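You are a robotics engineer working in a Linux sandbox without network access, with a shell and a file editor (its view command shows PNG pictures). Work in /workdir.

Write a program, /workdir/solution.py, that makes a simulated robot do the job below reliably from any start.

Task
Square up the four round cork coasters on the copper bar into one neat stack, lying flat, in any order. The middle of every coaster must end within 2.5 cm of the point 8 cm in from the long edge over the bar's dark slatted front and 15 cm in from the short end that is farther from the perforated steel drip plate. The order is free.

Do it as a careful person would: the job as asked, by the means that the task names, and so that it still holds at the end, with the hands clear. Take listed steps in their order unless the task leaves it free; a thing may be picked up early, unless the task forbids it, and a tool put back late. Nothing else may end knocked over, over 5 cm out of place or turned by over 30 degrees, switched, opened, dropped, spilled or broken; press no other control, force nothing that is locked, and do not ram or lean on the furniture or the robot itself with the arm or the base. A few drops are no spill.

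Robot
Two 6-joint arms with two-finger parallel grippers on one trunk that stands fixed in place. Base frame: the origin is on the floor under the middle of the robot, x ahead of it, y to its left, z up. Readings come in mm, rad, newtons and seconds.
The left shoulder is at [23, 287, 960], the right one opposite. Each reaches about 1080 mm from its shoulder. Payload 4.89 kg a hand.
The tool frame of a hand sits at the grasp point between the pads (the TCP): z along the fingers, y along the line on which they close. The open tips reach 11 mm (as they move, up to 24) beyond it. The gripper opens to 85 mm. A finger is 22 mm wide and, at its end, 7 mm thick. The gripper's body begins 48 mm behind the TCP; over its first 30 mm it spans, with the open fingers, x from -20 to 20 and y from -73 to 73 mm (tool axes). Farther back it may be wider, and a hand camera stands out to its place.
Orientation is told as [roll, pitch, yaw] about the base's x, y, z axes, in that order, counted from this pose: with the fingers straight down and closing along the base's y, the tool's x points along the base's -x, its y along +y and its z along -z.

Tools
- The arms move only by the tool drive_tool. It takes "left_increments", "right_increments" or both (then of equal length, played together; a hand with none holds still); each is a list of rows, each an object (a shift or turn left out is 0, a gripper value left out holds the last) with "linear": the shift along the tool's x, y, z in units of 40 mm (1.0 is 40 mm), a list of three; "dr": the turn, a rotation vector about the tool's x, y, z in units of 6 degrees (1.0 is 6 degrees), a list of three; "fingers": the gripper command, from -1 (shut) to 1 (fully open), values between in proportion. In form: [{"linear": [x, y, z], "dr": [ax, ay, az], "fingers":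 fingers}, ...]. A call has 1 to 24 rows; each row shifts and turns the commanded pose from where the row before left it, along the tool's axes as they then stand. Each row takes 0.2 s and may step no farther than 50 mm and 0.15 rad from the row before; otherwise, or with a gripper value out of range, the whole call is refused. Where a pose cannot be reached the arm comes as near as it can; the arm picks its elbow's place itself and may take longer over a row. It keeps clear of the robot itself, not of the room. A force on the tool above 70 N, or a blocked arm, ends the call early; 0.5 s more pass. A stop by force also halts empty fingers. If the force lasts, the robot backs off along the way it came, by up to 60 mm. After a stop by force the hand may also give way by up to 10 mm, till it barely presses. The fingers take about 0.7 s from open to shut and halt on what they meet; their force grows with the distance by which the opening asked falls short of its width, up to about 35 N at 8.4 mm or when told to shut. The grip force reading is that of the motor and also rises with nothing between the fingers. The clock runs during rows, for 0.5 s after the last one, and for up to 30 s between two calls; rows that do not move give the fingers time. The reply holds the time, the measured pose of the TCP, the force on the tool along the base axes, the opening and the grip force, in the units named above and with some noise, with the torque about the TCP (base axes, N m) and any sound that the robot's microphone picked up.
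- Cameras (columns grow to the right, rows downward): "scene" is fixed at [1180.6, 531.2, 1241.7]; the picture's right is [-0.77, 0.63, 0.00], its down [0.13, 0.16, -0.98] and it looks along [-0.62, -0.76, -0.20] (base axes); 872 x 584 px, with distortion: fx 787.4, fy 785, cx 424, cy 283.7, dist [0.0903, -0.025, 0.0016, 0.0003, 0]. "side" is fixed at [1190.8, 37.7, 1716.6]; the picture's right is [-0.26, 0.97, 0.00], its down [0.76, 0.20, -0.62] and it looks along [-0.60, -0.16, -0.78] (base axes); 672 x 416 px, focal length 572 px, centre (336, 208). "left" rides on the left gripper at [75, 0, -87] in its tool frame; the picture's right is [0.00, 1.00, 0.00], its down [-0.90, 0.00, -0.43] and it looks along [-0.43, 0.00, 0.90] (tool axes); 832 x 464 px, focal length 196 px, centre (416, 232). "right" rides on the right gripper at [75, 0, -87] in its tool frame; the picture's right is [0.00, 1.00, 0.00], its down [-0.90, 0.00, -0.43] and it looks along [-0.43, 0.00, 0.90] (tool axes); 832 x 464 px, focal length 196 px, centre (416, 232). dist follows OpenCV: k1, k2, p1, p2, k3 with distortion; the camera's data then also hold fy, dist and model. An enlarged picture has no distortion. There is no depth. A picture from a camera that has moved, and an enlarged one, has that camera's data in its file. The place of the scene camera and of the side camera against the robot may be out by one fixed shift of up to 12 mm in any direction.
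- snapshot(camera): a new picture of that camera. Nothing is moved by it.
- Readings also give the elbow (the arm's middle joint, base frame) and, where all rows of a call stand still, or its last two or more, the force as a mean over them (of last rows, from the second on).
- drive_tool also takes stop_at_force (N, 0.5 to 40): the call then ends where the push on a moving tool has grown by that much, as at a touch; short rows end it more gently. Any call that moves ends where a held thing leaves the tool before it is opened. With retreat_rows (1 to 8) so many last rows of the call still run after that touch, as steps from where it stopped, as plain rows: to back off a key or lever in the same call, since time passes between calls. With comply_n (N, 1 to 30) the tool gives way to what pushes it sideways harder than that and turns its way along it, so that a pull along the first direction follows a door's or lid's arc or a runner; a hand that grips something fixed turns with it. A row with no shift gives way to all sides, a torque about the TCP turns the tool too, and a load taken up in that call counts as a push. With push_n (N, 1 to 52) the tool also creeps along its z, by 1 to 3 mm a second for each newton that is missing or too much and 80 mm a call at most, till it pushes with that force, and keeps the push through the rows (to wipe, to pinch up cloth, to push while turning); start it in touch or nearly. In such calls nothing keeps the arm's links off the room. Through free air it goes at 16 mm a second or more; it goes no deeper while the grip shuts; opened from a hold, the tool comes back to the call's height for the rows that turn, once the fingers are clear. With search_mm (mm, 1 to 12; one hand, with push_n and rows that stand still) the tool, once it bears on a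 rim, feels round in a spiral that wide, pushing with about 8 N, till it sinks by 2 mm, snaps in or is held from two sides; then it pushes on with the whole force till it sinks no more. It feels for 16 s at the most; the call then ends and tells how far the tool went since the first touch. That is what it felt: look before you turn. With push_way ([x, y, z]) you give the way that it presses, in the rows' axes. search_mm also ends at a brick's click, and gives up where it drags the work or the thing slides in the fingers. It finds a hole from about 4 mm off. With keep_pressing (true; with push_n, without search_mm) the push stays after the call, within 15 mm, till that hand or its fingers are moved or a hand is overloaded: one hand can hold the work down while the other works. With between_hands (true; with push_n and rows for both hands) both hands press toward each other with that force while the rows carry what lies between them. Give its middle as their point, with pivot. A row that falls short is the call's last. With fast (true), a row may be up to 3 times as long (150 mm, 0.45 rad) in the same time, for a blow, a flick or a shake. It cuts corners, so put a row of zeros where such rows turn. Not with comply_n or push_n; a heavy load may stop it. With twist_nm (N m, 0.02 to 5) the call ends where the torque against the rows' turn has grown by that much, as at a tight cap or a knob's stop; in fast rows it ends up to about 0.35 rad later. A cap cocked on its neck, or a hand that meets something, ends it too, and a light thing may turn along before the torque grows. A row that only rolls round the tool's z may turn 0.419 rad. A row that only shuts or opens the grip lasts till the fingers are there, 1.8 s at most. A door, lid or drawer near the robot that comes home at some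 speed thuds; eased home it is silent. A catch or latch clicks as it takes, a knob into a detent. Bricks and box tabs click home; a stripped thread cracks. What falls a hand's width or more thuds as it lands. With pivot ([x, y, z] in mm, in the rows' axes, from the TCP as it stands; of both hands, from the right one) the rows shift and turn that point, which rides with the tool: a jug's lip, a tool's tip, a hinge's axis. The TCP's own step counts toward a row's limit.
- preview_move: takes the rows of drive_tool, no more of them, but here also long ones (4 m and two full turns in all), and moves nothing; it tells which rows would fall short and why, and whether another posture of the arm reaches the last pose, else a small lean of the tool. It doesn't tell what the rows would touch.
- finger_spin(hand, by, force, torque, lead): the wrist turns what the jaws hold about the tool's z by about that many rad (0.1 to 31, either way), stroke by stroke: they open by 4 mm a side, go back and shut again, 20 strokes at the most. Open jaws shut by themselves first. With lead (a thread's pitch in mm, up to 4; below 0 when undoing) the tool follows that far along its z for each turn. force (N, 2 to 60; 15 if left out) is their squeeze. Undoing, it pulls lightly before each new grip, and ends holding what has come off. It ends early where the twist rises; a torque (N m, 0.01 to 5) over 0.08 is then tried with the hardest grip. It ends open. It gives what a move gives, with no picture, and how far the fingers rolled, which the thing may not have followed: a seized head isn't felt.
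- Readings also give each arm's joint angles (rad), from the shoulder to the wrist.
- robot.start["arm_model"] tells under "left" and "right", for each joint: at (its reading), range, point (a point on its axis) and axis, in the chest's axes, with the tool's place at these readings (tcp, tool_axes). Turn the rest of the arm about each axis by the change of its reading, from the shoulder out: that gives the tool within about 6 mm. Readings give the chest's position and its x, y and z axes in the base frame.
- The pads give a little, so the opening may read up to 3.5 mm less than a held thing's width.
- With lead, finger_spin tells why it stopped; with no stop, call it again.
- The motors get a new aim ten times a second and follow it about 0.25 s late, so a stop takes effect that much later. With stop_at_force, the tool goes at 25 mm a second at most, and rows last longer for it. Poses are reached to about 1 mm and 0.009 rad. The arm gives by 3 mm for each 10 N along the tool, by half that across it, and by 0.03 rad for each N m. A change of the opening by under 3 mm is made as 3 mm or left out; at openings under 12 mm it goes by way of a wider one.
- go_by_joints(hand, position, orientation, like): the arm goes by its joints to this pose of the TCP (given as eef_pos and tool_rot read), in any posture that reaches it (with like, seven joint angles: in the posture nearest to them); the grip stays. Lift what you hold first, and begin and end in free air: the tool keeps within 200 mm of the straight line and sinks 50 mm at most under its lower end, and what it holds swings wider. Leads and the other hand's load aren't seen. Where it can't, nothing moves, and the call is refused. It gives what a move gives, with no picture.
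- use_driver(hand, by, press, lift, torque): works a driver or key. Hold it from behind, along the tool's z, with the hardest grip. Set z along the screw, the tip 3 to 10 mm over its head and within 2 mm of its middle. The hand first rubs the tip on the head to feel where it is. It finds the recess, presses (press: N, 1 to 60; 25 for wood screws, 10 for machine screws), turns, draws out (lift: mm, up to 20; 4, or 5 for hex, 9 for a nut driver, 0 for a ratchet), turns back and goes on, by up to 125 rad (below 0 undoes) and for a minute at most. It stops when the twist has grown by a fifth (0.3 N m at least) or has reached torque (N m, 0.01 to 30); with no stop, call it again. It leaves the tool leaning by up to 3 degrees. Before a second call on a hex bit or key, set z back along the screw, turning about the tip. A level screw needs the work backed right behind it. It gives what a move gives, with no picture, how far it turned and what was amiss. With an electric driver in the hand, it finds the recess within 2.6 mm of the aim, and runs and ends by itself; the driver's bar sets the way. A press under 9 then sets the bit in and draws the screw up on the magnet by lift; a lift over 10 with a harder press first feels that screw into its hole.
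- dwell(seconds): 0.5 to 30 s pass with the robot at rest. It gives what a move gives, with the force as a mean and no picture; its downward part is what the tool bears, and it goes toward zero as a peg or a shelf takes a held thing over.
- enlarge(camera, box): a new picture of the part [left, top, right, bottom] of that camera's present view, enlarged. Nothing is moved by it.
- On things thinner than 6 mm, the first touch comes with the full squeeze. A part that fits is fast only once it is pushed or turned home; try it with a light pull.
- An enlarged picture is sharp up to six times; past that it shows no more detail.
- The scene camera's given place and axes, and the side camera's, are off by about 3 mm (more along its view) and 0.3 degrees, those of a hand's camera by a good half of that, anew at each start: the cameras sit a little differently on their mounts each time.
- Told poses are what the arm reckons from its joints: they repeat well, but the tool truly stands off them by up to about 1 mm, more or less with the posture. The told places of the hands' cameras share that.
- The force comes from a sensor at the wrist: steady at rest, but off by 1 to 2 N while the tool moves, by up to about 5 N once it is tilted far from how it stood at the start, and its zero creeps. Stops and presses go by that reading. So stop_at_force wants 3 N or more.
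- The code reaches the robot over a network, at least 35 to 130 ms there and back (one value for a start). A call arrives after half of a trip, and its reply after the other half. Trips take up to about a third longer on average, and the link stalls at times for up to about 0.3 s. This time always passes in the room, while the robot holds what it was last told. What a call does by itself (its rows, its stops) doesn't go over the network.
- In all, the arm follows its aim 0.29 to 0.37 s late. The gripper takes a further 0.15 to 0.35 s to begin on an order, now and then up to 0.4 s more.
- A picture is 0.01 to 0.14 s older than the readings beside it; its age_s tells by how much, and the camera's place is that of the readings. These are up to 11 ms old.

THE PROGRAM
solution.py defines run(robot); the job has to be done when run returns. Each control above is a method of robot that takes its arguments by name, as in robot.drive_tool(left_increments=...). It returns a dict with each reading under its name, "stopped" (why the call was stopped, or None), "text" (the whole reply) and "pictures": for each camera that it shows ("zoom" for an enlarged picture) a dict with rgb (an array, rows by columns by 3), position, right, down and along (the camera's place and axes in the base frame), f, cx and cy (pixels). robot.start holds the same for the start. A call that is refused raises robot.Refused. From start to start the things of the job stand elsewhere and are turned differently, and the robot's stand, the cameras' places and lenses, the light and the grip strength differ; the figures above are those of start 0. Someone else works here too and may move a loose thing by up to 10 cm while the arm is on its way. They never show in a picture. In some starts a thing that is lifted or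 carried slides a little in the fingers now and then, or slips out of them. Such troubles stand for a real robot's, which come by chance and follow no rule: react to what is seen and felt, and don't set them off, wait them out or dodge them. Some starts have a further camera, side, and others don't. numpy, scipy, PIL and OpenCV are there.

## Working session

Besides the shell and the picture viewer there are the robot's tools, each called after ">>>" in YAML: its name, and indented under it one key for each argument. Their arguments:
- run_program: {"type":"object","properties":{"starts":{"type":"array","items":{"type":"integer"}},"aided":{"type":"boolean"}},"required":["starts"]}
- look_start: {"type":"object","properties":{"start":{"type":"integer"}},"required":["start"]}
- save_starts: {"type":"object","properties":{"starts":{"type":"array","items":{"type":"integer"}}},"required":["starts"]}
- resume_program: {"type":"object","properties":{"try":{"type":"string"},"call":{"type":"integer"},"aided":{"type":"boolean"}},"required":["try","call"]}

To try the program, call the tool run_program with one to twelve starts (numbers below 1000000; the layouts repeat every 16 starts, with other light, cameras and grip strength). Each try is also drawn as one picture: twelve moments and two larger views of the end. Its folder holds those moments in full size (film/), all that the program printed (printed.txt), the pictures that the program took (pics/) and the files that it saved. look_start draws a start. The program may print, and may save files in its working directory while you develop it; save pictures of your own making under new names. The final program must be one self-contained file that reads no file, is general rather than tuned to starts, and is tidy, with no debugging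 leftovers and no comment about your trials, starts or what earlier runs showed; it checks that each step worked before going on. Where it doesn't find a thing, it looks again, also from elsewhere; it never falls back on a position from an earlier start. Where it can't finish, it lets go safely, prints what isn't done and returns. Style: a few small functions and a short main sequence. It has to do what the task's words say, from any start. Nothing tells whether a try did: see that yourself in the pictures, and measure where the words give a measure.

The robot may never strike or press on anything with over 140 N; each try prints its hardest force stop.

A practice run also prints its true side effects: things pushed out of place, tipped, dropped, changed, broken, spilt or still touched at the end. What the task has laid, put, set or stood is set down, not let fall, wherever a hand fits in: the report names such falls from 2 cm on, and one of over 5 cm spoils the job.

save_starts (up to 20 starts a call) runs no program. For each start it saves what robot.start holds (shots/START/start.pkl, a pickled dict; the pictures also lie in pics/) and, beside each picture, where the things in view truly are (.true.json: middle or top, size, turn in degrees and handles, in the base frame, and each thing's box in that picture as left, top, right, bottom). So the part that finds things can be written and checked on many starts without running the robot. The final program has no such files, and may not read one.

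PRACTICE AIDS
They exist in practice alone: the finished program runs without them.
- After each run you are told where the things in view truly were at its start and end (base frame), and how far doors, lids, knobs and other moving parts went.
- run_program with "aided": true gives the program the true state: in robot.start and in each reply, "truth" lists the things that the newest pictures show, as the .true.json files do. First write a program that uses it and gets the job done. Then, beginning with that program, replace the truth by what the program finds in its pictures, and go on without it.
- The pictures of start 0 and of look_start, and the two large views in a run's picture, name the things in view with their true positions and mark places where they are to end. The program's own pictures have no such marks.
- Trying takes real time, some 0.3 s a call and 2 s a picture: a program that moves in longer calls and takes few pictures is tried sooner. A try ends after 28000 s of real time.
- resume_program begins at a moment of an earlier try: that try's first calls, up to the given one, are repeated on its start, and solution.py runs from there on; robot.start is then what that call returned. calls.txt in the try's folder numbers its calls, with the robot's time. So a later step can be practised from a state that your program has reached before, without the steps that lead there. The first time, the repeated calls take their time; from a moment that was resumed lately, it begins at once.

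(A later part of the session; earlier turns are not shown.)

>>> run_program:
  starts: [1,2,3,4,5,6,7,8,9,10,11,12]
  aided: true

```text
start 1: the program ran to its end; ended at 22 s after 14 calls; force stops 0; side effects: none; picture: runs/006_start1/film.png
truly, at the start (base frame, mm): coaster middle [820.0, 20.0, 948.0], turned -90.0 degrees; cork coaster middle [814.0, -102.0, 947.0], turned -93.0 degrees; cork coaster middle [834.0, -262.0, 947.0], turned 179.0 degrees; cork coaster middle [932.0, -69.0, 947.0], turned -179.0 degrees
truly, at the end (base frame, mm): coaster middle [820.0, 20.0, 948.0], turned -90.0 degrees; cork coaster middle [814.0, -102.0, 947.0], turned -93.0 degrees; cork coaster middle [834.0, -262.0, 947.0], turned 179.0 degrees; cork coaster middle [932.0, -69.0, 947.0], turned -179.0 degrees; cinnamon stick middle [1020.0, -230.0, 954.0], turned -93.0 degrees; spoon glass middle [1060.0, -100.0, 1020.0], turned -90.0 degrees; bar spoon middle [1060.0, -125.0, 1106.0], turned -90.0 degrees; cinnamon stick middle [1035.0, -230.0, 954.0], turned -90.0 degrees; garnish dish middle [1035.0, -230.0, 956.0], turned -90.0 degrees; cinnamon stick middle [1050.0, -230.0, 954.0], turned -87.0 degrees; dry gin bottle middle [1150.0, -200.0, 1068.0], turned -80.0 degrees; sponge middle [1080.0, 80.0, 961.0]; pimento dram bottle middle [1120.0, -355.0, 1040.0], turned -75.0 degrees; pimento dram bottle stopper middle [1120.0, -355.0, 1135.0], turned -75.0 degrees; wooden muddler middle [1240.0, 0.0, 1045.0], turned -90.0 degrees; orange juice bottle middle [1195.0, 100.0, 1043.0], turned -75.0 degrees
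t=2.4 l [ 560.  400. 1200.] at [560.3, 400.1, 1200.0] [-0.002, 0.002, 0.002] F [-0.3, -0.3, 0.2] w 85.1 0.0 
t=5.9 r [ 560. -280. 1170.] at [559.9, -279.9, 1169.7] [-0.175, -0.004, 1.567] F [0.0, 0.7, -0.6] w 85.1 0.1 
t=9.4 r [ 598.5 -120.  1177.2] at [598.6, -120.1, 1177.3] [0.003, 0.527, -3.142] F [-0.7, 1.0, -1.4] w 66.2 0.1 
   truth [(820.0, 20.0, 948.0, 0), (814.0, -102.0, 947.0, 0), (834.0, -262.0, 947.0, 0), (932.0, -69.0, 947.0, 0)]
t=11.0 r [ 718.3 -110.  1147.6] at [718.1, -109.9, 1147.3] [0.003, 0.351, 3.14] F [-0.6, 1.1, -1.5] w 66.2 0.0 
   truth [(820.0, 20.0, 948.0, 0), (814.0, -102.0, 947.0, 0), (834.0, -262.0, 947.0, 0), (932.0, -69.0, 947.0, 0)]
t=13.2 r [ 687.5  100.  1115.1] at [687.5, 100.1, 1114.3] [0.003, 0.694, -3.142] F [-0.8, 1.5, -2.1] w 65.9 0.1 
   truth [(820.0, 20.0, 948.0, 0), (814.0, -102.0, 947.0, 0), (834.0, -262.0, 947.0, 0), (932.0, -69.0, 947.0, 0)]
t=15.2 r [ 739. -102. 1100.] at [738.9, -102.1, 1099.8] [-0.002, 0.784, 2.5] F [-2.9, 2.8, -1.1] w 66.2 0.2 
t=16.7 r [ 847.8 -127.4 1030.1] at [847.9, -127.0, 1029.3] [0.002, 0.784, 2.5] F [-2.7, 2.4, -1.3] w 66.2 0.0 
t=17.9 r [ 847.8 -127.4  977.1] at [848.0, -127.6, 976.8] [0.0, 0.785, 2.499] F [-2.7, 2.7, -1.3] w 66.2 0.0 
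t=20.3 r [ 847.8 -127.4  960.1] at [848.0, -127.6, 964.6] [0.0, 0.785, 2.499] F [-2.8, 2.7, 0.0] w 66.2 0.1 stopped in row 9 (
   truth [(820.0, 20.0, 948.0, 0), (814.0, -102.0, 947.0, 0), (834.0, -262.0, 947.0, 0), (932.0, -69.0, 947.0, 0)]
RESULT touch 944.5 coaster [ 814. -102.] moved [0. 0.]
t=21.5 r [ 847.8 -127.4 1034.6] at [848.1, -127.5, 1034.6] [0.002, 0.784, 2.501] F [-3.2, 2.6, -1.4] w 66.2 0.1

start 2: the program ran to its end; ended at 21 s after 14 calls; force stops 0; side effects: none; picture: runs/006_start2/film.png
truly, at the start (base frame, mm): coaster middle [799.0, 71.0, 948.0], turned -122.0 degrees; copper bar top top [1010.0, -525.0, 945.0], turned -90.0 degrees; cork coaster middle [770.0, -60.0, 947.0], turned -90.0 degrees; cork coaster middle [802.0, -306.0, 947.0], turned 54.0 degrees; cork coaster middle [880.0, -60.0, 947.0], turned -90.0 degrees
truly, at the end (base frame, mm): coaster middle [799.0, 71.0, 948.0], turned -122.0 degrees; copper bar top top [1010.0, -525.0, 945.0], turned -90.0 degrees; cork coaster middle [770.0, -60.0, 947.0], turned -90.0 degrees; cork coaster middle [802.0, -306.0, 947.0], turned 54.0 degrees; cork coaster middle [880.0, -60.0, 947.0], turned -90.0 degrees; cinnamon stick middle [970.0, -180.0, 954.0], turned -93.0 degrees; spoon glass middle [1010.0, -50.0, 1020.0], turned -90.0 degrees; bar spoon middle [1010.0, -75.0, 1106.0], turned -90.0 degrees; cinnamon stick middle [985.0, -180.0, 954.0], turned -90.0 degrees; garnish dish middle [985.0, -180.0, 956.0], turned -90.0 degrees; cinnamon stick middle [1000.0, -180.0, 954.0], turned -87.0 degrees; dry gin bottle middle [1100.0, -150.0, 1068.0], turned -80.0 degrees; sponge middle [1030.0, 130.0, 961.0]; dry gin bottle stopper middle [1100.0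, -150.0, 1190.0], turned -80.0 degrees; pimento dram bottle middle [1070.0, -305.0, 1040.0], turned -75.0 degrees; wooden muddler middle [1190.0, 50.0, 1045.0], turned -90.0 degrees
t=2.2 l [ 560.  400. 1200.] at [559.6, 399.8, 1200.1] [-0.003, 0.0, 0.0] F [-0.3, -0.2, 0.1] w 85.1 0.1 
t=5.7 r [ 560. -280. 1170.] at [560.3, -280.5, 1170.0] [-0.174, -0.002, 1.574] F [-0.9, 0.3, -0.2] w 85.1 0.1 
t=9.2 r [ 598.5 -120.  1177.2] at [599.1, -120.2, 1177.5] [0.003, 0.52, -3.14] F [-1.8, 0.3, -0.4] w 66.4 0.1 
   truth [(799.0, 71.0, 948.0, 0), (770.0, -60.0, 947.0, 0), (802.0, -306.0, 947.0, 0), (880.0, -60.0, 947.0, 0)]
t=10.7 r [ 674.3 -110.  1147.6] at [674.5, -110.2, 1147.4] [0.003, 0.351, 3.142] F [-0.7, 0.7, -0.2] w 66.4 0.1 
   truth [(799.0, 71.0, 948.0, 0), (770.0, -60.0, 947.0, 0), (802.0, -306.0, 947.0, 0), (880.0, -60.0, 947.0, 0)]
t=12.8 r [ 643.5  100.  1115.1] at [643.1, 99.8, 1115.2] [0.0, 0.693, 3.142] F [-2.0, 0.9, -0.5] w 66.4 0.0 
   truth [(799.0, 71.0, 948.0, 0), (770.0, -60.0, 947.0, 0), (802.0, -306.0, 947.0, 0), (880.0, -60.0, 947.0, 0)]
t=14.8 r [ 695.  -60. 1100.] at [695.1, -60.4, 1100.0] [0.003, 0.785, 2.503] F [-0.8, 0.7, -1.2] w 66.4 0.0 
t=16.4 r [ 803.8  -85.4 1030.1] at [804.3, -85.6, 1030.1] [0.007, 0.785, 2.505] F [-1.3, 0.7, -1.2] w 66.4 0.1 
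t=17.5 r [803.8 -85.4 977.1] at [803.8, -85.4, 976.9] [0.005, 0.787, 2.502] F [-1.1, 0.8, -1.0] w 66.4 0.0 
t=19.9 r [803.8 -85.4 960.1] at [803.4, -85.0, 965.5] [-0.002, 0.789, 2.499] F [-0.7, 0.9, -0.8] w 66.4 0.1 stopped in row 9 (
   truth [(799.0, 71.0, 948.0, 0), (770.0, -60.0, 947.0, 0), (802.0, -306.0, 947.0, 0), (880.0, -60.0, 947.0, 0)]
RESULT touch 945.4 coaster [770. -60.] moved [0. 0.]
t=21.2 r [ 803.8  -85.4 1035.5] at [804.0, -85.4, 1034.9] [0.0, 0.787, 2.499] F [-0.8, 0.9, -1.6] w 66.0 0.0

start 3: the program ran to its end; ended at 24 s after 14 calls; force stops 0; side effects: none; picture: runs/006_start3/film.png
truly, at the start (base frame, mm): coaster middle [845.0, 71.0, 948.0], turned -171.0 degrees; copper bar top top [1060.0, -575.0, 945.0], turned -90.0 degrees; cork coaster middle [820.0, -110.0, 947.0], turned -90.0 degrees; cork coaster middle [815.0, -265.0, 947.0], turned -51.0 degrees; cork coaster middle [930.0, -110.0, 947.0], turned -90.0 degrees
truly, at the end (base frame, mm): coaster middle [845.0, 71.0, 948.0], turned -171.0 degrees; copper bar top top [1060.0, -575.0, 945.0], turned -90.0 degrees; cork coaster middle [820.0, -110.0, 947.0], turned -90.0 degrees; cork coaster middle [815.0, -265.0, 947.0], turned -51.0 degrees; cork coaster middle [930.0, -110.0, 947.0], turned -90.0 degrees; cinnamon stick middle [1020.0, -230.0, 954.0], turned -93.0 degrees; cinnamon stick middle [1035.0, -230.0, 954.0], turned -90.0 degrees; garnish dish middle [1035.0, -230.0, 956.0], turned -90.0 degrees; cinnamon stick middle [1050.0, -230.0, 954.0], turned -87.0 degrees; bar spoon middle [1060.0, -125.0, 1106.0], turned -90.0 degrees; pimento dram bottle middle [1120.0, -355.0, 1040.0], turned -75.0 degrees; spoon glass middle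 [1060.0, -100.0, 1020.0], turned -90.0 degrees; pimento dram bottle stopper middle [1120.0, -355.0, 1135.0], turned -75.0 degrees; dry gin bottle middle [1150.0, -200.0, 1068.0], turned -80.0 degrees; ice cube middle [1100.0, -493.0, 962.0], turned 95.0 degrees; dry gin bottle stopper middle [1150.0, -200.0, 1190.0], turned -80.0 degrees
t=2.1 l [ 560.  400. 1200.] at [560.0, 400.2, 1199.7] [-0.002, 0.0, 0.0] F [0.1, 0.0, 0.0] w 85.2 0.0 
t=5.7 r [ 560. -280. 1170.] at [560.0, -279.3, 1169.6] [-0.173, -0.003, 1.569] F [0.2, 0.0, -0.3] w 85.2 0.1 
t=9.5 r [ 598.5 -120.  1177.2] at [599.1, -119.9, 1177.5] [0.0, 0.524, -3.138] F [1.4, -0.8, -0.8] w 66.3 0.1 
   truth [(845.0, 71.0, 948.0, 0), (820.0, -110.0, 947.0, 0), (815.0, -265.0, 947.0, 0), (930.0, -110.0, 947.0, 0)]
t=11.3 r [ 719.3 -110.  1147.6] at [719.6, -109.3, 1147.2] [0.005, 0.351, -3.138] F [0.8, -0.9, -0.3] w 66.3 0.1 
   truth [(845.0, 71.0, 948.0, 0), (820.0, -110.0, 947.0, 0), (815.0, -265.0, 947.0, 0), (930.0, -110.0, 947.0, 0)]
t=13.8 r [ 688.5  100.  1115.1] at [688.6, 100.5, 1114.6] [-0.002, 0.698, 3.142] F [1.6, -0.6, -1.4] w 66.3 0.1 
   truth [(845.0, 71.0, 948.0, 0), (820.0, -110.0, 947.0, 0), (815.0, -265.0, 947.0, 0), (930.0, -110.0, 947.0, 0)]
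t=17.1 r [ 740. -265. 1100.] at [740.3, -264.6, 1099.6] [-0.003, 0.782, 2.496] F [1.2, 1.0, 0.1] w 66.3 0.0 
t=18.7 r [ 848.8 -290.4 1030.1] at [849.0, -290.3, 1030.4] [0.0, 0.782, 2.498] F [1.0, -0.3, 0.2] w 66.3 0.1 
t=20.0 r [ 848.8 -290.4  977.1] at [849.1, -290.4, 977.4] [-0.002, 0.784, 2.498] F [1.2, -0.5, -0.2] w 66.0 0.0 
t=22.6 r [ 848.8 -290.4  960.1] at [849.0, -290.6, 964.8] [0.0, 0.784, 2.5] F [1.2, -0.3, 1.9] w 66.3 0.4 stopped in row 9 (
   truth [(845.0, 71.0, 948.0, 0), (820.0, -110.0, 947.0, 0), (815.0, -265.0, 947.0, 0), (930.0, -110.0, 947.0, 0)]
RESULT touch 944.7 coaster [ 815. -265.] moved [0. 0.]
t=24.0 r [ 848.8 -290.4 1034.8] at [849.1, -290.0, 1034.2] [-0.002, 0.782, 2.498] F [1.2, -0.6, -0.9] w 66.0 0.1

start 4: the program ran to its end; ended at 21 s after 14 calls; force stops 0; side effects: none; picture: runs/006_start4/film.png
truly, at the start (base frame, mm): coaster middle [786.0, 47.0, 948.0], turned 83.0 degrees; copper bar top top [1010.0, -575.0, 945.0], turned -90.0 degrees; cork coaster middle [770.0, -110.0, 947.0], turned -90.0 degrees; cork coaster middle [798.0, -250.0, 947.0], turned -42.0 degrees; cork coaster middle [880.0, -110.0, 947.0], turned -90.0 degrees
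truly, at the end (base frame, mm): coaster middle [786.0, 47.0, 948.0], turned 83.0 degrees; copper bar top top [1010.0, -575.0, 945.0], turned -90.0 degrees; cork coaster middle [770.0, -110.0, 947.0], turned -90.0 degrees; cork coaster middle [798.0, -250.0, 947.0], turned -42.0 degrees; cork coaster middle [880.0, -110.0, 947.0], turned -90.0 degrees; spoon glass middle [1010.0, -100.0, 1020.0], turned -90.0 degrees; bar spoon middle [1010.0, -125.0, 1106.0], turned -90.0 degrees; cinnamon stick middle [970.0, -230.0, 954.0], turned -93.0 degrees; cinnamon stick middle [985.0, -230.0, 954.0], turned -90.0 degrees; garnish dish middle [985.0, -230.0, 956.0], turned -90.0 degrees; cinnamon stick middle [1000.0, -230.0, 954.0], turned -87.0 degrees; dry gin bottle middle [1100.0, -200.0, 1068.0], turned -80.0 degrees; dry gin bottle stopper middle [1100.0, -200.0, 1190.0], turned -80.0 degrees; sponge middle [1030.0, 80.0, 961.0]; pimento dram bottle middle [1070.0, -355.0, 1040.0], turned -75.0 degrees; pimento dram bottle stopper middle [1070.0, -355.0, 1135.0], turned -75.0 degrees
t=2.1 l [ 560.  400. 1200.] at [559.2, 400.4, 1200.0] [-0.004, 0.0, 0.0] F [-0.1, -0.2, 0.3] w 85.2 0.0 
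t=5.5 r [ 560. -280. 1170.] at [560.3, -280.1, 1169.4] [-0.171, -0.001, 1.574] F [-0.3, -0.9, 0.2] w 85.2 0.0 
t=9.0 r [ 598.5 -120.  1177.2] at [598.5, -119.4, 1177.0] [0.002, 0.525, -3.14] F [-0.1, -0.1, -0.1] w 66.3 0.0 
   truth [(786.0, 47.0, 948.0, 0), (770.0, -110.0, 947.0, 0), (798.0, -250.0, 947.0, 0), (880.0, -110.0, 947.0, 0)]
t=10.5 r [ 674.3 -110.  1147.6] at [674.4, -110.1, 1146.8] [0.002, 0.347, 3.14] F [0.3, 0.0, -0.5] w 66.0 0.1 
   truth [(786.0, 47.0, 948.0, 0), (770.0, -110.0, 947.0, 0), (798.0, -250.0, 947.0, 0), (880.0, -110.0, 947.0, 0)]
t=12.6 r [ 643.5  100.  1115.1] at [644.3, 99.9, 1115.1] [0.002, 0.697, -3.141] F [-0.3, -0.1, -0.5] w 66.3 0.1 
   truth [(786.0, 47.0, 948.0, 0), (770.0, -110.0, 947.0, 0), (798.0, -250.0, 947.0, 0), (880.0, -110.0, 947.0, 0)]
t=14.7 r [ 695. -110. 1100.] at [695.9, -110.3, 1099.3] [0.0, 0.787, 2.499] F [0.1, 0.6, -0.1] w 66.3 0.0 
t=16.7 r [ 913.8 -135.4 1030.1] at [914.1, -135.2, 1030.6] [0.004, 0.785, 2.501] F [-0.4, 0.0, 0.2] w 66.3 0.1 
t=17.8 r [ 913.8 -135.4  977.1] at [914.2, -135.4, 976.9] [0.002, 0.789, 2.501] F [0.4, 0.6, -0.3] w 66.3 0.1 
t=20.2 r [ 913.8 -135.4  960.1] at [914.3, -135.2, 965.0] [0.002, 0.787, 2.501] F [0.3, -0.1, 1.1] w 66.3 0.1 stopped in row 9 (
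   truth [(786.0, 47.0, 948.0, 0), (770.0, -110.0, 947.0, 0), (798.0, -250.0, 947.0, 0), (880.0, -110.0, 947.0, 0)]
RESULT touch 944.9 coaster [ 880. -110.] moved [0. 0.]
t=21.3 r [ 913.8 -135.4 1035. ] at [914.3, -135.1, 1034.8] [0.004, 0.785, 2.501] F [0.1, 0.2, -0.6] w 66.3 0.0

start 5: the program ran to its end; ended at 22 s after 14 calls; force stops 0; side effects: none; picture: runs/006_start5/film.png
truly, at the start (base frame, mm): coaster middle [790.0, 171.0, 948.0], turned -177.0 degrees; copper bar top top [1010.0, -525.0, 945.0], turned -90.0 degrees; cork coaster middle [744.0, -14.0, 947.0], turned 174.0 degrees; cork coaster middle [770.0, -190.0, 947.0], turned -90.0 degrees; cork coaster middle [880.0, -60.0, 947.0], turned -90.0 degrees
truly, at the end (base frame, mm): coaster middle [790.0, 171.0, 948.0], turned -177.0 degrees; copper bar top top [1010.0, -525.0, 945.0], turned -90.0 degrees; cork coaster middle [744.0, -14.0, 947.0], turned 174.0 degrees; cork coaster middle [770.0, -190.0, 947.0], turned -90.0 degrees; cork coaster middle [880.0, -60.0, 947.0], turned -90.0 degrees; cinnamon stick middle [970.0, -180.0, 954.0], turned -93.0 degrees; cinnamon stick middle [985.0, -180.0, 954.0], turned -90.0 degrees; garnish dish middle [985.0, -180.0, 956.0], turned -90.0 degrees; cinnamon stick middle [1000.0, -180.0, 954.0], turned -87.0 degrees; bar spoon middle [1010.0, -75.0, 1106.0], turned -90.0 degrees; spoon glass middle [1010.0, -50.0, 1020.0], turned -90.0 degrees; pimento dram bottle middle [1070.0, -305.0, 1040.0], turned -75.0 degrees; pimento dram bottle stopper middle [1070.0, -305.0, 1135.0], turned -75.0 degrees; dry gin bottle middle [1100.0, -150.0, 1068.0], turned -80.0 degrees; dry gin bottle stopper middle [1100.0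, -150.0, 1190.0], turned -80.0 degrees; ice cube middle [1009.0, -514.0, 962.0], turned -152.0 degrees
t=2.3 l [ 560.  400. 1200.] at [559.7, 400.6, 1200.2] [-0.002, -0.002, 0.002] F [0.1, -0.6, -0.4] w 85.2 0.0 
t=5.8 r [ 560. -280. 1170.] at [559.8, -280.0, 1169.3] [-0.171, -0.001, 1.573] F [-0.6, 0.6, -0.1] w 85.2 0.2 
t=9.3 r [ 598.5 -120.  1177.2] at [598.4, -120.1, 1177.2] [0.005, 0.522, -3.138] F [-1.1, -0.8, -1.2] w 66.3 0.1 
   truth [(790.0, 171.0, 948.0, 0), (744.0, -14.0, 947.0, 0), (770.0, -190.0, 947.0, 0), (880.0, -60.0, 947.0, 0)]
t=10.5 r [ 648.3 -110.  1147.6] at [648.1, -109.9, 1147.3] [0.001, 0.344, -3.142] F [-0.6, -0.4, -0.9] w 66.3 0.0 
   truth [(790.0, 171.0, 948.0, 0), (744.0, -14.0, 947.0, 0), (770.0, -190.0, 947.0, 0), (880.0, -60.0, 947.0, 0)]
t=12.7 r [ 617.5  100.  1115.1] at [617.3, 99.9, 1114.6] [0.002, 0.693, -3.136] F [-0.6, -0.9, -1.2] w 66.3 0.0 
   truth [(790.0, 171.0, 948.0, 0), (744.0, -14.0, 947.0, 0), (770.0, -190.0, 947.0, 0), (880.0, -60.0, 947.0, 0)]
t=15.2 r [ 669. -190. 1100.] at [668.9, -190.5, 1099.2] [0.0, 0.78, 2.501] F [-0.7, 0.6, -1.3] w 66.3 0.1 
t=16.9 r [ 803.8 -215.4 1030.1] at [803.9, -215.4, 1029.2] [0.005, 0.784, 2.499] F [-1.2, 0.1, -0.9] w 66.3 0.0 
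t=18.1 r [ 803.8 -215.4  977.1] at [803.6, -215.6, 976.4] [0.003, 0.787, 2.499] F [-0.5, -0.3, -0.6] w 66.0 0.1 
t=20.5 r [ 803.8 -215.4  960.1] at [803.6, -215.5, 965.3] [0.0, 0.787, 2.497] F [-0.6, -0.2, -0.7] w 66.3 0.4 stopped in row 9 (
   truth [(790.0, 171.0, 948.0, 0), (744.0, -14.0, 947.0, 0), (770.0, -190.0, 947.0, 0), (880.0, -60.0, 947.0, 0)]
RESULT touch 945.2 coaster [ 770. -190.] moved [0. 0.]
t=21.7 r [ 803.8 -215.4 1035.3] at [803.6, -215.7, 1035.2] [0.0, 0.787, 2.497] F [-1.5, -0.2, -1.6] w 66.3 0.0

start 6: the program ran to its end; ended at 22 s after 14 calls; force stops 0; side effects: none; picture: runs/006_start6/film.png
truly, at the start (base frame, mm): coaster middle [870.0, 20.0, 948.0], turned -90.0 degrees; cork coaster middle [863.0, -113.0, 947.0], turned 170.0 degrees; cork coaster middle [888.0, -267.0, 947.0], turned -6.0 degrees; cork coaster middle [995.0, -81.0, 947.0], turned -177.0 degrees
truly, at the end (base frame, mm): coaster middle [870.0, 20.0, 948.0], turned -90.0 degrees; cork coaster middle [863.0, -113.0, 947.0], turned 170.0 degrees; cork coaster middle [888.0, -267.0, 947.0], turned -6.0 degrees; cork coaster middle [995.0, -81.0, 947.0], turned -177.0 degrees; cinnamon stick middle [1070.0, -230.0, 954.0], turned -93.0 degrees; spoon glass middle [1110.0, -100.0, 1020.0], turned -90.0 degrees; bar spoon middle [1110.0, -125.0, 1106.0], turned -90.0 degrees; cinnamon stick middle [1085.0, -230.0, 954.0], turned -90.0 degrees; garnish dish middle [1085.0, -230.0, 956.0], turned -90.0 degrees; cinnamon stick middle [1100.0, -230.0, 954.0], turned -87.0 degrees; dry gin bottle middle [1200.0, -200.0, 1068.0], turned -80.0 degrees; sponge middle [1130.0, 80.0, 961.0]; dry gin bottle stopper middle [1200.0, -200.0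, 1190.0], turned -80.0 degrees; pimento dram bottle middle [1170.0, -355.0, 1040.0], turned -75.0 degrees; pimento dram bottle stopper middle [1170.0, -355.0, 1135.0], turned -75.0 degrees; wooden muddler middle [1290.0, 0.0, 1045.0], turned -90.0 degrees
t=2.1 l [ 560.  400. 1200.] at [559.4, 400.0, 1199.5] [-0.004, -0.002, 0.0] F [-0.4, -0.9, 0.1] w 85.2 0.0 
t=5.6 r [ 560. -280. 1170.] at [560.1, -280.5, 1169.4] [-0.171, 0.002, 1.567] F [-0.7, 0.0, 1.7] w 85.2 0.1 
t=9.1 r [ 598.5 -120.  1177.2] at [598.9, -120.1, 1177.4] [-0.002, 0.522, -3.138] F [-1.2, 0.1, 3.3] w 66.4 0.0 
   truth [(870.0, 20.0, 948.0, 0), (863.0, -113.0, 947.0, 0), (888.0, -267.0, 947.0, 0), (995.0, -81.0, 947.0, 0)]
t=10.9 r [ 767.3 -110.  1147.6] at [766.9, -110.0, 1147.6] [-0.002, 0.346, -3.142] F [-1.9, -0.1, 2.6] w 66.4 0.1 
   truth [(870.0, 20.0, 948.0, 0), (863.0, -113.0, 947.0, 0), (888.0, -267.0, 947.0, 0), (995.0, -81.0, 947.0, 0)]
t=13.0 r [ 736.5  100.  1115.1] at [736.3, 100.1, 1114.5] [0.0, 0.698, 3.14] F [-1.6, -0.4, 4.3] w 66.4 0.1 
   truth [(870.0, 20.0, 948.0, 0), (863.0, -113.0, 947.0, 0), (888.0, -267.0, 947.0, 0), (995.0, -81.0, 947.0, 0)]
t=15.2 r [ 788. -113. 1100.] at [788.1, -112.8, 1100.0] [-0.004, 0.785, 2.498] F [-1.2, 1.0, 3.8] w 66.4 0.1 
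t=16.7 r [ 896.8 -138.4 1030.1] at [897.0, -138.6, 1029.8] [0.0, 0.784, 2.499] F [-2.2, 1.1, 3.6] w 66.4 0.1 
t=17.8 r [ 896.8 -138.4  977.1] at [896.8, -138.9, 977.0] [-0.001, 0.785, 2.499] F [-1.4, 0.3, 3.6] w 66.4 0.1 
t=20.2 r [ 896.8 -138.4  960.1] at [896.8, -138.5, 964.9] [0.0, 0.785, 2.501] F [-0.4, -0.4, 4.7] w 66.4 0.0 stopped in row 9 (
   truth [(870.0, 20.0, 948.0, 0), (863.0, -113.0, 947.0, 0), (888.0, -267.0, 947.0, 0), (995.0, -81.0, 947.0, 0)]
RESULT touch 944.8 coaster [ 863. -113.] moved [0. 0.]
t=21.5 r [ 896.8 -138.4 1034.9] at [896.9, -138.6, 1034.8] [-0.001, 0.784, 2.499] F [-1.6, 0.6, 3.5] w 66.4 0.1

start 7: the program ran to its end; ended at 23 s after 14 calls; force stops 0; side effects: none; picture: runs/006_start7/film.png
truly, at the start (base frame, mm): coaster middle [837.0, 54.0, 948.0], turned 94.0 degrees; cork coaster middle [820.0, -110.0, 947.0], turned -90.0 degrees; cork coaster middle [829.0, -320.0, 947.0], turned 158.0 degrees; cork coaster middle [956.0, -92.0, 947.0], turned -5.0 degrees
truly, at the end (base frame, mm): coaster middle [837.0, 54.0, 948.0], turned 94.0 degrees; cork coaster middle [820.0, -110.0, 947.0], turned -90.0 degrees; cork coaster middle [829.0, -320.0, 947.0], turned 158.0 degrees; cork coaster middle [956.0, -92.0, 947.0], turned -5.0 degrees; cinnamon stick middle [1020.0, -230.0, 954.0], turned -93.0 degrees; cinnamon stick middle [1035.0, -230.0, 954.0], turned -90.0 degrees; garnish dish middle [1035.0, -230.0, 956.0], turned -90.0 degrees; cinnamon stick middle [1050.0, -230.0, 954.0], turned -87.0 degrees; pimento dram bottle middle [1120.0, -355.0, 1040.0], turned -75.0 degrees; pimento dram bottle stopper middle [1120.0, -355.0, 1135.0], turned -75.0 degrees; ice cube middle [1100.0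, -493.0, 962.0], turned 95.0 degrees; ice cube middle [1059.0, -564.0, 962.0], turned -152.0 degrees; bar spoon middle [1060.0, -125.0, 1106.0], turned -90.0 degrees; ice tub middle [1100.0, -540.0, 976.0], turned -90.0 degrees; ice cube middle [1100.0, -540.0, 962.0], turned -91.0 degrees; spoon glass middle [1060.0, -100.0, 1020.0], turned -90.0 degrees
t=2.3 l [ 560.  400. 1200.] at [560.1, 400.3, 1200.8] [-0.002, 0.0, -0.002] F [-0.5, 0.2, -0.3] w 85.1 0.0 
t=5.8 r [ 560. -280. 1170.] at [560.2, -279.5, 1169.7] [-0.176, 0.0, 1.573] F [0.4, -0.2, 0.3] w 85.1 0.0 
t=9.3 r [ 598.5 -120.  1177.2] at [598.3, -119.8, 1177.2] [0.0, 0.525, 3.14] F [0.6, -0.9, 0.8] w 66.6 0.1 
   truth [(837.0, 54.0, 948.0, 0), (820.0, -110.0, 947.0, 0), (829.0, -320.0, 947.0, 0), (956.0, -92.0, 947.0, 0)]
t=10.8 r [ 724.3 -110.  1147.6] at [723.6, -109.7, 1147.7] [0.0, 0.344, -3.136] F [-0.4, -0.2, 1.3] w 66.6 0.2 
   truth [(837.0, 54.0, 948.0, 0), (820.0, -110.0, 947.0, 0), (829.0, -320.0, 947.0, 0), (956.0, -92.0, 947.0, 0)]
t=13.0 r [ 693.5  100.  1115.1] at [693.9, 99.7, 1114.2] [0.0, 0.693, 3.14] F [-0.5, -1.8, 1.2] w 66.6 0.1 
   truth [(837.0, 54.0, 948.0, 0), (820.0, -110.0, 947.0, 0), (829.0, -320.0, 947.0, 0), (956.0, -92.0, 947.0, 0)]
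t=16.4 r [ 745. -320. 1100.] at [745.2, -320.7, 1100.2] [0.0, 0.782, 2.501] F [0.0, -0.8, -0.5] w 66.6 0.1 
t=17.8 r [ 862.8 -345.4 1030.1] at [862.8, -345.2, 1030.3] [0.002, 0.78, 2.499] F [0.0, -1.4, 0.0] w 66.6 0.5 
t=18.9 r [ 862.8 -345.4  977.1] at [862.7, -345.5, 977.1] [0.0, 0.782, 2.499] F [-0.2, -1.2, -0.4] w 66.6 0.0 
t=21.4 r [ 862.8 -345.4  960.1] at [862.5, -345.4, 964.0] [0.0, 0.782, 2.499] F [0.4, -1.1, 0.7] w 66.6 0.0 stopped in row 9 (
   truth [(837.0, 54.0, 948.0, 0), (820.0, -110.0, 947.0, 0), (829.0, -320.0, 947.0, 0), (956.0, -92.0, 947.0, 0)]
RESULT touch 943.9 coaster [ 829. -320.] moved [0. 0.]
t=22.6 r [ 862.8 -345.4 1034. ] at [862.8, -345.5, 1033.6] [0.0, 0.784, 2.499] F [0.3, -1.2, -0.7] w 66.6 0.1

start 8: the program ran to its end; ended at 21 s after 14 calls; force stops 0; side effects: none; picture: runs/006_start8/film.png
truly, at the start (base frame, mm): coaster middle [822.0, 95.0, 948.0], turned 112.0 degrees; copper bar top top [1060.0, -575.0, 945.0], turned -90.0 degrees; cork coaster middle [791.0, -114.0, 947.0], turned 140.0 degrees; cork coaster middle [844.0, -282.0, 947.0], turned 163.0 degrees; cork coaster middle [930.0, -110.0, 947.0], turned -90.0 degrees
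truly, at the end (base frame, mm): coaster middle [822.0, 95.0, 948.0], turned 112.0 degrees; copper bar top top [1060.0, -575.0, 945.0], turned -90.0 degrees; cork coaster middle [791.0, -114.0, 947.0], turned 140.0 degrees; cork coaster middle [844.0, -282.0, 947.0], turned 163.0 degrees; cork coaster middle [961.0, -71.0, 947.0], turned -90.0 degrees; spoon glass middle [1060.0, -100.0, 1020.0], turned -90.0 degrees; bar spoon middle [1060.0, -125.0, 1106.0], turned -90.0 degrees; cinnamon stick middle [1020.0, -230.0, 954.0], turned -93.0 degrees; cinnamon stick middle [1035.0, -230.0, 954.0], turned -90.0 degrees; garnish dish middle [1035.0, -230.0, 956.0], turned -90.0 degrees; cinnamon stick middle [1050.0, -230.0, 954.0], turned -87.0 degrees; dry gin bottle middle [1150.0, -200.0, 1068.0], turned -80.0 degrees; dry gin bottle stopper middle [1150.0, -200.0, 1190.0], turned -80.0 degrees; sponge middle [1080.0, 80.0, 961.0]; pimento dram bottle middle [1120.0, -355.0, 1040.0], turned -75.0 degrees; pimento dram bottle stopper middle [1120.0, -355.0, 1135.0], turned -75.0 degrees
t=1.9 l [ 560.  400. 1200.] at [559.4, 400.6, 1199.7] [-0.002, 0.002, -0.002] F [-0.1, -0.5, 0.2] w 85.2 0.0 
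t=5.3 r [ 560. -280. 1170.] at [560.0, -279.5, 1170.4] [-0.176, -0.002, 1.571] F [0.9, -0.4, -0.4] w 85.2 0.0 
t=8.8 r [ 598.5 -120.  1177.2] at [599.0, -119.5, 1177.5] [0.005, 0.522, -3.14] F [1.4, -0.6, 0.1] w 66.5 0.1 
   truth [(822.0, 95.0, 948.0, 0), (791.0, -114.0, 947.0, 0), (844.0, -282.0, 947.0, 0), (930.0, -110.0, 947.0, 0)]
t=10.1 r [ 695.3 -110.  1147.6] at [696.0, -109.6, 1147.8] [0.004, 0.344, 3.14] F [1.2, -0.2, 0.2] w 66.5 0.0 
   truth [(822.0, 95.0, 948.0, 0), (791.0, -114.0, 947.0, 0), (844.0, -282.0, 947.0, 0), (930.0, -110.0, 947.0, 0)]
t=12.2 r [ 664.5  100.  1115.1] at [664.2, 100.7, 1114.7] [0.0, 0.7, 3.14] F [2.4, -1.1, 0.1] w 66.5 0.1 
   truth [(822.0, 95.0, 948.0, 0), (791.0, -114.0, 947.0, 0), (844.0, -282.0, 947.0, 0), (930.0, -110.0, 947.0, 0)]
t=14.3 r [ 716. -110. 1100.] at [716.9, -109.8, 1099.8] [-0.002, 0.787, 2.498] F [2.3, -1.2, 0.4] w 66.5 0.0 
t=16.6 r [ 963.8 -135.4 1030.1] at [962.9, -135.1, 1030.6] [0.004, 0.787, 2.499] F [2.0, -1.4, 0.9] w 66.5 0.0 
t=17.6 r [ 963.8 -135.4  977.1] at [963.2, -135.2, 977.0] [0.002, 0.791, 2.499] F [2.6, -1.1, 0.0] w 66.5 0.0 
t=19.6 r [ 963.8 -135.4  960.1] at [963.4, -135.2, 969.7] [-0.002, 0.789, 2.496] F [2.2, -1.2, 1.3] w 66.5 0.0 stopped in row 7 (
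   truth [(822.0, 95.0, 948.0, 0), (791.0, -114.0, 947.0, 0), (844.0, -282.0, 947.0, 0), (961.0, -71.0, 947.0, 0)]
RESULT touch 949.6 coaster [ 930. -110.] moved [31. 39.]
t=20.8 r [ 963.8 -135.4 1039.7] at [963.4, -134.8, 1039.3] [0.002, 0.787, 2.499] F [2.8, -1.0, 0.0] w 66.5 0.0

start 9: the program ran to its end; ended at 24 s after 14 calls; force stops 0; side effects: none; picture: runs/006_start9/film.png
truly, at the start (base frame, mm): coaster middle [839.0, 68.0, 948.0], turned 137.0 degrees; copper bar top top [1060.0, -575.0, 945.0], turned -90.0 degrees; cork coaster middle [793.0, -82.0, 947.0], turned 116.0 degrees; cork coaster middle [840.0, -255.0, 947.0], turned -125.0 degrees; cork coaster middle [930.0, -110.0, 947.0], turned -90.0 degrees
truly, at the end (base frame, mm): coaster middle [839.0, 68.0, 948.0], turned 137.0 degrees; copper bar top top [1060.0, -575.0, 945.0], turned -90.0 degrees; cork coaster middle [793.0, -82.0, 947.0], turned 116.0 degrees; cork coaster middle [840.0, -255.0, 947.0], turned -125.0 degrees; cork coaster middle [930.0, -110.0, 947.0], turned -90.0 degrees; cinnamon stick middle [1020.0, -230.0, 954.0], turned -93.0 degrees; cinnamon stick middle [1035.0, -230.0, 954.0], turned -90.0 degrees; garnish dish middle [1035.0, -230.0, 956.0], turned -90.0 degrees; cinnamon stick middle [1050.0, -230.0, 954.0], turned -87.0 degrees; bar spoon middle [1060.0, -125.0, 1106.0], turned -90.0 degrees; pimento dram bottle middle [1120.0, -355.0, 1040.0], turned -75.0 degrees; spoon glass middle [1060.0, -100.0, 1020.0], turned -90.0 degrees; dry gin bottle middle [1150.0, -200.0, 1068.0], turned -80.0 degrees; ice cube middle [1059.0, -564.0, 962.0], turned -152.0 degrees; ice tub middle [1100.0, -540.0, 976.0], turned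 -90.0 degrees; ice cube middle [1100.0, -540.0, 962.0], turned -91.0 degrees
t=2.4 l [ 560.  400. 1200.] at [559.8, 399.9, 1200.2] [-0.004, 0.0, 0.0] F [0.2, 0.9, 0.2] w 85.1 0.1 
t=6.0 r [ 560. -280. 1170.] at [560.4, -279.5, 1169.3] [-0.174, 0.002, 1.572] F [-0.5, 1.0, 0.4] w 85.1 0.1 
t=9.6 r [ 598.5 -120.  1177.2] at [598.8, -119.4, 1177.5] [0.003, 0.524, -3.14] F [-0.9, 1.7, 0.2] w 66.3 0.0 
   truth [(839.0, 68.0, 948.0, 0), (793.0, -82.0, 947.0, 0), (840.0, -255.0, 947.0, 0), (930.0, -110.0, 947.0, 0)]
t=11.2 r [ 697.3 -110.  1147.6] at [697.6, -109.7, 1146.9] [0.005, 0.346, -3.141] F [-0.4, 1.2, 0.0] w 66.3 0.0 
   truth [(839.0, 68.0, 948.0, 0), (793.0, -82.0, 947.0, 0), (840.0, -255.0, 947.0, 0), (930.0, -110.0, 947.0, 0)]
t=13.5 r [ 666.5  100.  1115.1] at [666.0, 100.2, 1114.8] [0.003, 0.697, -3.14] F [-0.7, 1.8, 0.0] w 66.3 0.0 
   truth [(839.0, 68.0, 948.0, 0), (793.0, -82.0, 947.0, 0), (840.0, -255.0, 947.0, 0), (930.0, -110.0, 947.0, 0)]
t=16.7 r [ 718. -255. 1100.] at [718.1, -255.2, 1099.5] [0.0, 0.787, 2.498] F [0.2, 3.2, 1.3] w 66.3 0.1 
t=18.5 r [ 873.8 -280.4 1030.1] at [874.3, -280.6, 1029.4] [0.004, 0.785, 2.499] F [-0.3, 3.1, 1.2] w 66.3 0.0 
t=19.7 r [ 873.8 -280.4  977.1] at [874.4, -280.9, 976.3] [0.002, 0.787, 2.499] F [0.5, 2.8, 1.7] w 65.9 0.0 
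t=22.3 r [ 873.8 -280.4  960.1] at [874.1, -280.9, 964.7] [0.0, 0.787, 2.498] F [0.5, 3.0, 2.4] w 66.3 0.0 stopped in row 9 (
   truth [(839.0, 68.0, 948.0, 0), (793.0, -82.0, 947.0, 0), (840.0, -255.0, 947.0, 0), (930.0, -110.0, 947.0, 0)]
RESULT touch 944.6 coaster [ 840. -255.] moved [0. 0.]
t=23.7 r [ 873.8 -280.4 1034.7] at [874.1, -280.6, 1034.1] [0.001, 0.785, 2.499] F [-0.2, 2.6, 1.0] w 65.9 0.0

start 10: the program ran to its end; ended at 22 s after 14 calls; force stops 0; side effects: none; picture: runs/006_start10/film.png
truly, at the start (base frame, mm): coaster middle [751.0, 117.0, 948.0], turned -13.0 degrees; cork coaster middle [741.0, -32.0, 947.0], turned -23.0 degrees; cork coaster middle [800.0, -213.0, 947.0], turned 72.0 degrees; cork coaster middle [880.0, -60.0, 947.0], turned -90.0 degrees
truly, at the end (base frame, mm): coaster middle [751.0, 117.0, 948.0], turned -13.0 degrees; cork coaster middle [741.0, -32.0, 947.0], turned -23.0 degrees; cork coaster middle [800.0, -213.0, 947.0], turned 72.0 degrees; cork coaster middle [880.0, -60.0, 947.0], turned -90.0 degrees; spoon glass middle [1010.0, -50.0, 1020.0], turned -90.0 degrees; bar spoon middle [1010.0, -75.0, 1106.0], turned -90.0 degrees; cinnamon stick middle [970.0, -180.0, 954.0], turned -93.0 degrees; cinnamon stick middle [985.0, -180.0, 954.0], turned -90.0 degrees; garnish dish middle [985.0, -180.0, 956.0], turned -90.0 degrees; cinnamon stick middle [1000.0, -180.0, 954.0], turned -87.0 degrees; dry gin bottle middle [1100.0, -150.0, 1068.0], turned -80.0 degrees; dry gin bottle stopper middle [1100.0, -150.0, 1190.0], turned -80.0 degrees; sponge middle [1030.0, 130.0, 961.0]; pimento dram bottle middle [1070.0, -305.0, 1040.0], turned -75.0 degrees; pimento dram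 bottle stopper middle [1070.0, -305.0, 1135.0], turned -75.0 degrees; wooden muddler middle [1190.0, 50.0, 1045.0], turned -90.0 degrees
t=2.4 l [ 560.  400. 1200.] at [559.8, 400.3, 1200.4] [-0.002, 0.002, -0.002] F [-0.1, -0.1, 0.3] w 85.3 0.1 
t=6.0 r [ 560. -280. 1170.] at [560.6, -280.1, 1169.5] [-0.174, 0.002, 1.576] F [-0.2, 0.3, -0.7] w 85.3 0.1 
t=9.5 r [ 598.5 -120.  1177.2] at [598.5, -119.9, 1177.3] [0.006, 0.524, -3.142] F [-0.8, 1.1, -1.4] w 66.3 0.0 
   truth [(751.0, 117.0, 948.0, 0), (741.0, -32.0, 947.0, 0), (800.0, -213.0, 947.0, 0), (880.0, -60.0, 947.0, 0)]
t=10.7 r [ 645.3 -110.  1147.6] at [645.2, -109.8, 1147.2] [0.0, 0.351, -3.14] F [-0.3, 0.8, -0.6] w 66.3 0.0 
   truth [(751.0, 117.0, 948.0, 0), (741.0, -32.0, 947.0, 0), (800.0, -213.0, 947.0, 0), (880.0, -60.0, 947.0, 0)]
t=12.9 r [ 614.5  100.  1115.1] at [613.8, 100.2, 1113.9] [0.002, 0.7, -3.14] F [-0.7, 1.6, -1.6] w 66.3 0.1 
   truth [(751.0, 117.0, 948.0, 0), (741.0, -32.0, 947.0, 0), (800.0, -213.0, 947.0, 0), (880.0, -60.0, 947.0, 0)]
t=15.0 r [ 666.  -60. 1100.] at [665.7, -60.2, 1099.9] [-0.002, 0.782, 2.501] F [-0.2, 0.1, -1.6] w 66.3 0.0 
t=17.3 r [ 913.8  -85.4 1030.1] at [913.0, -85.1, 1029.8] [0.002, 0.782, 2.503] F [0.0, -0.3, -2.2] w 66.3 0.0 
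t=18.4 r [913.8 -85.4 977.1] at [913.2, -84.9, 977.6] [-0.002, 0.784, 2.501] F [-0.5, -0.3, -1.6] w 66.0 0.0 
t=21.0 r [913.8 -85.4 960.1] at [913.0, -84.8, 965.4] [0.0, 0.784, 2.502] F [-0.3, 0.1, -0.6] w 66.3 0.6 stopped in row 9 (
   truth [(751.0, 117.0, 948.0, 0), (741.0, -32.0, 947.0, 0), (800.0, -213.0, 947.0, 0), (880.0, -60.0, 947.0, 0)]
RESULT touch 945.3 coaster [880. -60.] moved [0. 0.]
t=22.4 r [ 913.8  -85.4 1035.4] at [912.8, -84.8, 1035.2] [-0.002, 0.782, 2.501] F [-0.2, -0.2, -2.2] w 66.3 0.1

start 11: the program ran to its end; ended at 21 s after 14 calls; force stops 0; side effects: none; picture: runs/006_start11/film.png
truly, at the start (base frame, mm): coaster middle [773.0, 54.0, 948.0], turned -49.0 degrees; copper bar top top [1010.0, -575.0, 945.0], turned -90.0 degrees; cork coaster middle [770.0, -110.0, 947.0], turned -90.0 degrees; cork coaster middle [762.0, -270.0, 947.0], turned 150.0 degrees; cork coaster middle [880.0, -110.0, 947.0], turned -90.0 degrees
truly, at the end (base frame, mm): coaster middle [773.0, 54.0, 948.0], turned -49.0 degrees; copper bar top top [1010.0, -575.0, 945.0], turned -90.0 degrees; cork coaster middle [770.0, -110.0, 947.0], turned -90.0 degrees; cork coaster middle [762.0, -270.0, 947.0], turned 150.0 degrees; cork coaster middle [880.0, -110.0, 947.0], turned -90.0 degrees; spoon glass middle [1010.0, -100.0, 1020.0], turned -90.0 degrees; bar spoon middle [1010.0, -125.0, 1106.0], turned -90.0 degrees; cinnamon stick middle [970.0, -230.0, 954.0], turned -93.0 degrees; cinnamon stick middle [985.0, -230.0, 954.0], turned -90.0 degrees; garnish dish middle [985.0, -230.0, 956.0], turned -90.0 degrees; cinnamon stick middle [1000.0, -230.0, 954.0], turned -87.0 degrees; dry gin bottle middle [1100.0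, -200.0, 1068.0], turned -80.0 degrees; dry gin bottle stopper middle [1100.0, -200.0, 1190.0], turned -80.0 degrees; sponge middle [1030.0, 80.0, 961.0]; pimento dram bottle middle [1070.0, -355.0, 1040.0], turned -75.0 degrees; wooden muddler middle [1190.0, 0.0, 1045.0], turned -90.0 degrees
t=1.9 l [ 560.  400. 1200.] at [559.2, 400.1, 1199.8] [-0.004, 0.002, -0.002] F [0.1, -0.1, 0.3] w 85.2 0.0 
t=5.3 r [ 560. -280. 1170.] at [559.9, -279.9, 1169.5] [-0.173, -0.002, 1.569] F [-0.2, -0.1, 0.5] w 85.2 0.0 
t=8.8 r [ 598.5 -120.  1177.2] at [598.6, -119.9, 1176.8] [0.001, 0.522, -3.138] F [0.6, -1.0, 1.2] w 66.0 0.1 
   truth [(773.0, 54.0, 948.0, 0), (770.0, -110.0, 947.0, 0), (762.0, -270.0, 947.0, 0), (880.0, -110.0, 947.0, 0)]
t=10.1 r [ 666.3 -110.  1147.6] at [666.7, -109.9, 1147.2] [0.002, 0.344, -3.138] F [0.0, -0.6, 0.6] w 66.3 0.2 
   truth [(773.0, 54.0, 948.0, 0), (770.0, -110.0, 947.0, 0), (762.0, -270.0, 947.0, 0), (880.0, -110.0, 947.0, 0)]
t=12.2 r [ 635.5  100.  1115.1] at [635.2, 100.2, 1114.2] [0.0, 0.693, 3.136] F [0.2, -1.5, 0.9] w 66.0 0.0 
   truth [(773.0, 54.0, 948.0, 0), (770.0, -110.0, 947.0, 0), (762.0, -270.0, 947.0, 0), (880.0, -110.0, 947.0, 0)]
t=14.3 r [ 687. -110. 1100.] at [686.8, -110.5, 1099.0] [0.0, 0.784, 2.501] F [0.8, -0.7, -0.5] w 66.3 0.1 
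t=16.4 r [ 913.8 -135.4 1030.1] at [913.0, -135.3, 1029.3] [0.005, 0.784, 2.503] F [0.7, 0.2, 0.1] w 66.3 0.1 
t=17.4 r [ 913.8 -135.4  977.1] at [913.5, -135.4, 976.0] [0.003, 0.787, 2.503] F [0.2, -1.0, -0.1] w 66.0 0.1 
t=19.8 r [ 913.8 -135.4  960.1] at [913.3, -135.3, 965.3] [-0.002, 0.789, 2.499] F [0.4, -1.4, 0.9] w 66.3 0.2 stopped in row 9 (
   truth [(773.0, 54.0, 948.0, 0), (770.0, -110.0, 947.0, 0), (762.0, -270.0, 947.0, 0), (880.0, -110.0, 947.0, 0)]
RESULT touch 945.2 coaster [ 880. -110.] moved [0. 0.]
t=20.9 r [ 913.8 -135.4 1035.3] at [913.4, -135.4, 1034.9] [0.0, 0.787, 2.499] F [0.7, -0.7, -0.9] w 66.3 0.2

start 12: the program ran to its end; ended at 22 s after 14 calls; force stops 0; side effects: none; picture: runs/006_start12/film.png
truly, at the start (base frame, mm): coaster middle [850.0, -13.0, 948.0], turned 35.0 degrees; copper bar top top [1060.0, -625.0, 945.0], turned -90.0 degrees; cork coaster middle [820.0, -160.0, 947.0], turned -90.0 degrees; cork coaster middle [850.0, -377.0, 947.0], turned -98.0 degrees; cork coaster middle [930.0, -160.0, 947.0], turned -90.0 degrees
truly, at the end (base frame, mm): coaster middle [850.0, -13.0, 948.0], turned 35.0 degrees; copper bar top top [1060.0, -625.0, 945.0], turned -90.0 degrees; cork coaster middle [820.0, -160.0, 947.0], turned -90.0 degrees; cork coaster middle [850.0, -377.0, 947.0], turned -98.0 degrees; cork coaster middle [931.0, -160.0, 947.0], turned -90.0 degrees; cinnamon stick middle [1020.0, -280.0, 954.0], turned -93.0 degrees; spoon glass middle [1060.0, -150.0, 1020.0], turned -90.0 degrees; bar spoon middle [1060.0, -175.0, 1106.0], turned -90.0 degrees; cinnamon stick middle [1035.0, -280.0, 954.0], turned -90.0 degrees; garnish dish middle [1035.0, -280.0, 956.0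], turned -90.0 degrees; cinnamon stick middle [1050.0, -280.0, 954.0], turned -87.0 degrees; dry gin bottle middle [1150.0, -250.0, 1068.0], turned -80.0 degrees; sponge middle [1080.0, 30.0, 961.0]; dry gin bottle stopper middle [1150.0, -250.0, 1190.0], turned -80.0 degrees; pimento dram bottle middle [1120.0, -405.0, 1040.0], turned -75.0 degrees; wooden muddler middle [1240.0, -50.0, 1045.0], turned -90.0 degrees
t=2.4 l [ 560.  400. 1200.] at [560.0, 400.2, 1199.6] [0.002, 0.002, 0.002] F [-0.3, 0.6, 0.5] w 85.1 0.2 
t=5.9 r [ 560. -280. 1170.] at [560.1, -279.4, 1170.0] [-0.178, -0.002, 1.573] F [0.0, -0.6, 0.3] w 85.1 0.0 
t=9.5 r [ 598.5 -120.  1177.2] at [598.6, -119.8, 1177.1] [0.002, 0.525, 3.142] F [-0.5, -2.0, 1.7] w 66.4 0.2 
   truth [(850.0, -13.0, 948.0, 0), (820.0, -160.0, 947.0, 0), (850.0, -377.0, 947.0, 0), (930.0, -160.0, 947.0, 0)]
t=11.1 r [ 724.3 -110.  1147.6] at [724.2, -109.4, 1148.1] [0.003, 0.349, 3.14] F [-1.0, -1.1, 0.4] w 66.4 0.0 
   truth [(850.0, -13.0, 948.0, 0), (820.0, -160.0, 947.0, 0), (850.0, -377.0, 947.0, 0), (930.0, -160.0, 947.0, 0)]
t=13.4 r [ 693.5  100.  1115.1] at [693.4, 100.7, 1115.1] [0.0, 0.697, 3.14] F [-1.0, -1.9, 1.8] w 66.4 0.1 
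   truth [(850.0, -13.0, 948.0, 0), (820.0, -160.0, 947.0, 0), (850.0, -377.0, 947.0, 0), (930.0, -160.0, 947.0, 0)]
t=15.9 r [ 745. -160. 1100.] at [745.6, -159.5, 1099.5] [-0.004, 0.787, 2.498] F [1.8, -1.0, 0.1] w 66.4 0.1 
t=17.5 r [ 853.8 -185.4 1030.1] at [854.0, -185.1, 1030.3] [0.0, 0.789, 2.498] F [1.0, -1.2, 0.2] w 66.4 0.1 
t=18.6 r [ 853.8 -185.4  977.1] at [853.8, -185.4, 977.7] [0.0, 0.789, 2.499] F [1.5, -0.8, 0.9] w 66.4 0.1 
t=21.0 r [ 853.8 -185.4  960.1] at [853.9, -185.3, 966.9] [0.0, 0.789, 2.499] F [1.4, -0.8, 0.9] w 66.4 0.1 stopped in row 9 (
   truth [(850.0, -13.0, 948.0, 0), (820.0, -160.0, 947.0, 0), (850.0, -377.0, 947.0, 0), (931.0, -160.0, 947.0, 0)]
RESULT touch 946.8 coaster [ 820. -160.] moved [0. 0.]
t=22.4 r [ 853.8 -185.4 1036.9] at [854.1, -185.1, 1036.6] [0.002, 0.789, 2.499] F [1.7, -0.6, -0.4] w 66.4 0.0
```

```bash
cd /workdir; python3 - <<'E'
import pickle,glob,numpy as np,cv2
def hue(rgb):
    f=cv2.GaussianBlur(rgb.astype(np.float32),(0,0),1.0); r,g,b=f[...,0],f[...,1],f[...,2]
    return np.degrees(np.arctan2(np.sqrt(3)*(g-b),2*r-g-b))
rows=[]
for s in (1,3,6,7,10):
    ims=[]
    for n in (2,4):
        p=pickle.load(open(f'runs/006_start{s}/snap0{n}_right.pkl','rb'))['pic']; rgb=p['rgb']
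        h=cv2.applyColorMap(np.clip((hue(rgb)-10)*8,0,255).astype(np.uint8),cv2.COLORMAP_TURBO)
        if n==2: ims+= [rgb[:330,60:700,::-1],h[:330,60:700]]
        else: ims+=[rgb[100:430,266:566,::-1],h[100:430,266:566]]
    rows.append(np.hstack(ims))
cv2.imwrite('/tmp/m.png',np.vstack(rows))
E
```

```text
(no output)
```

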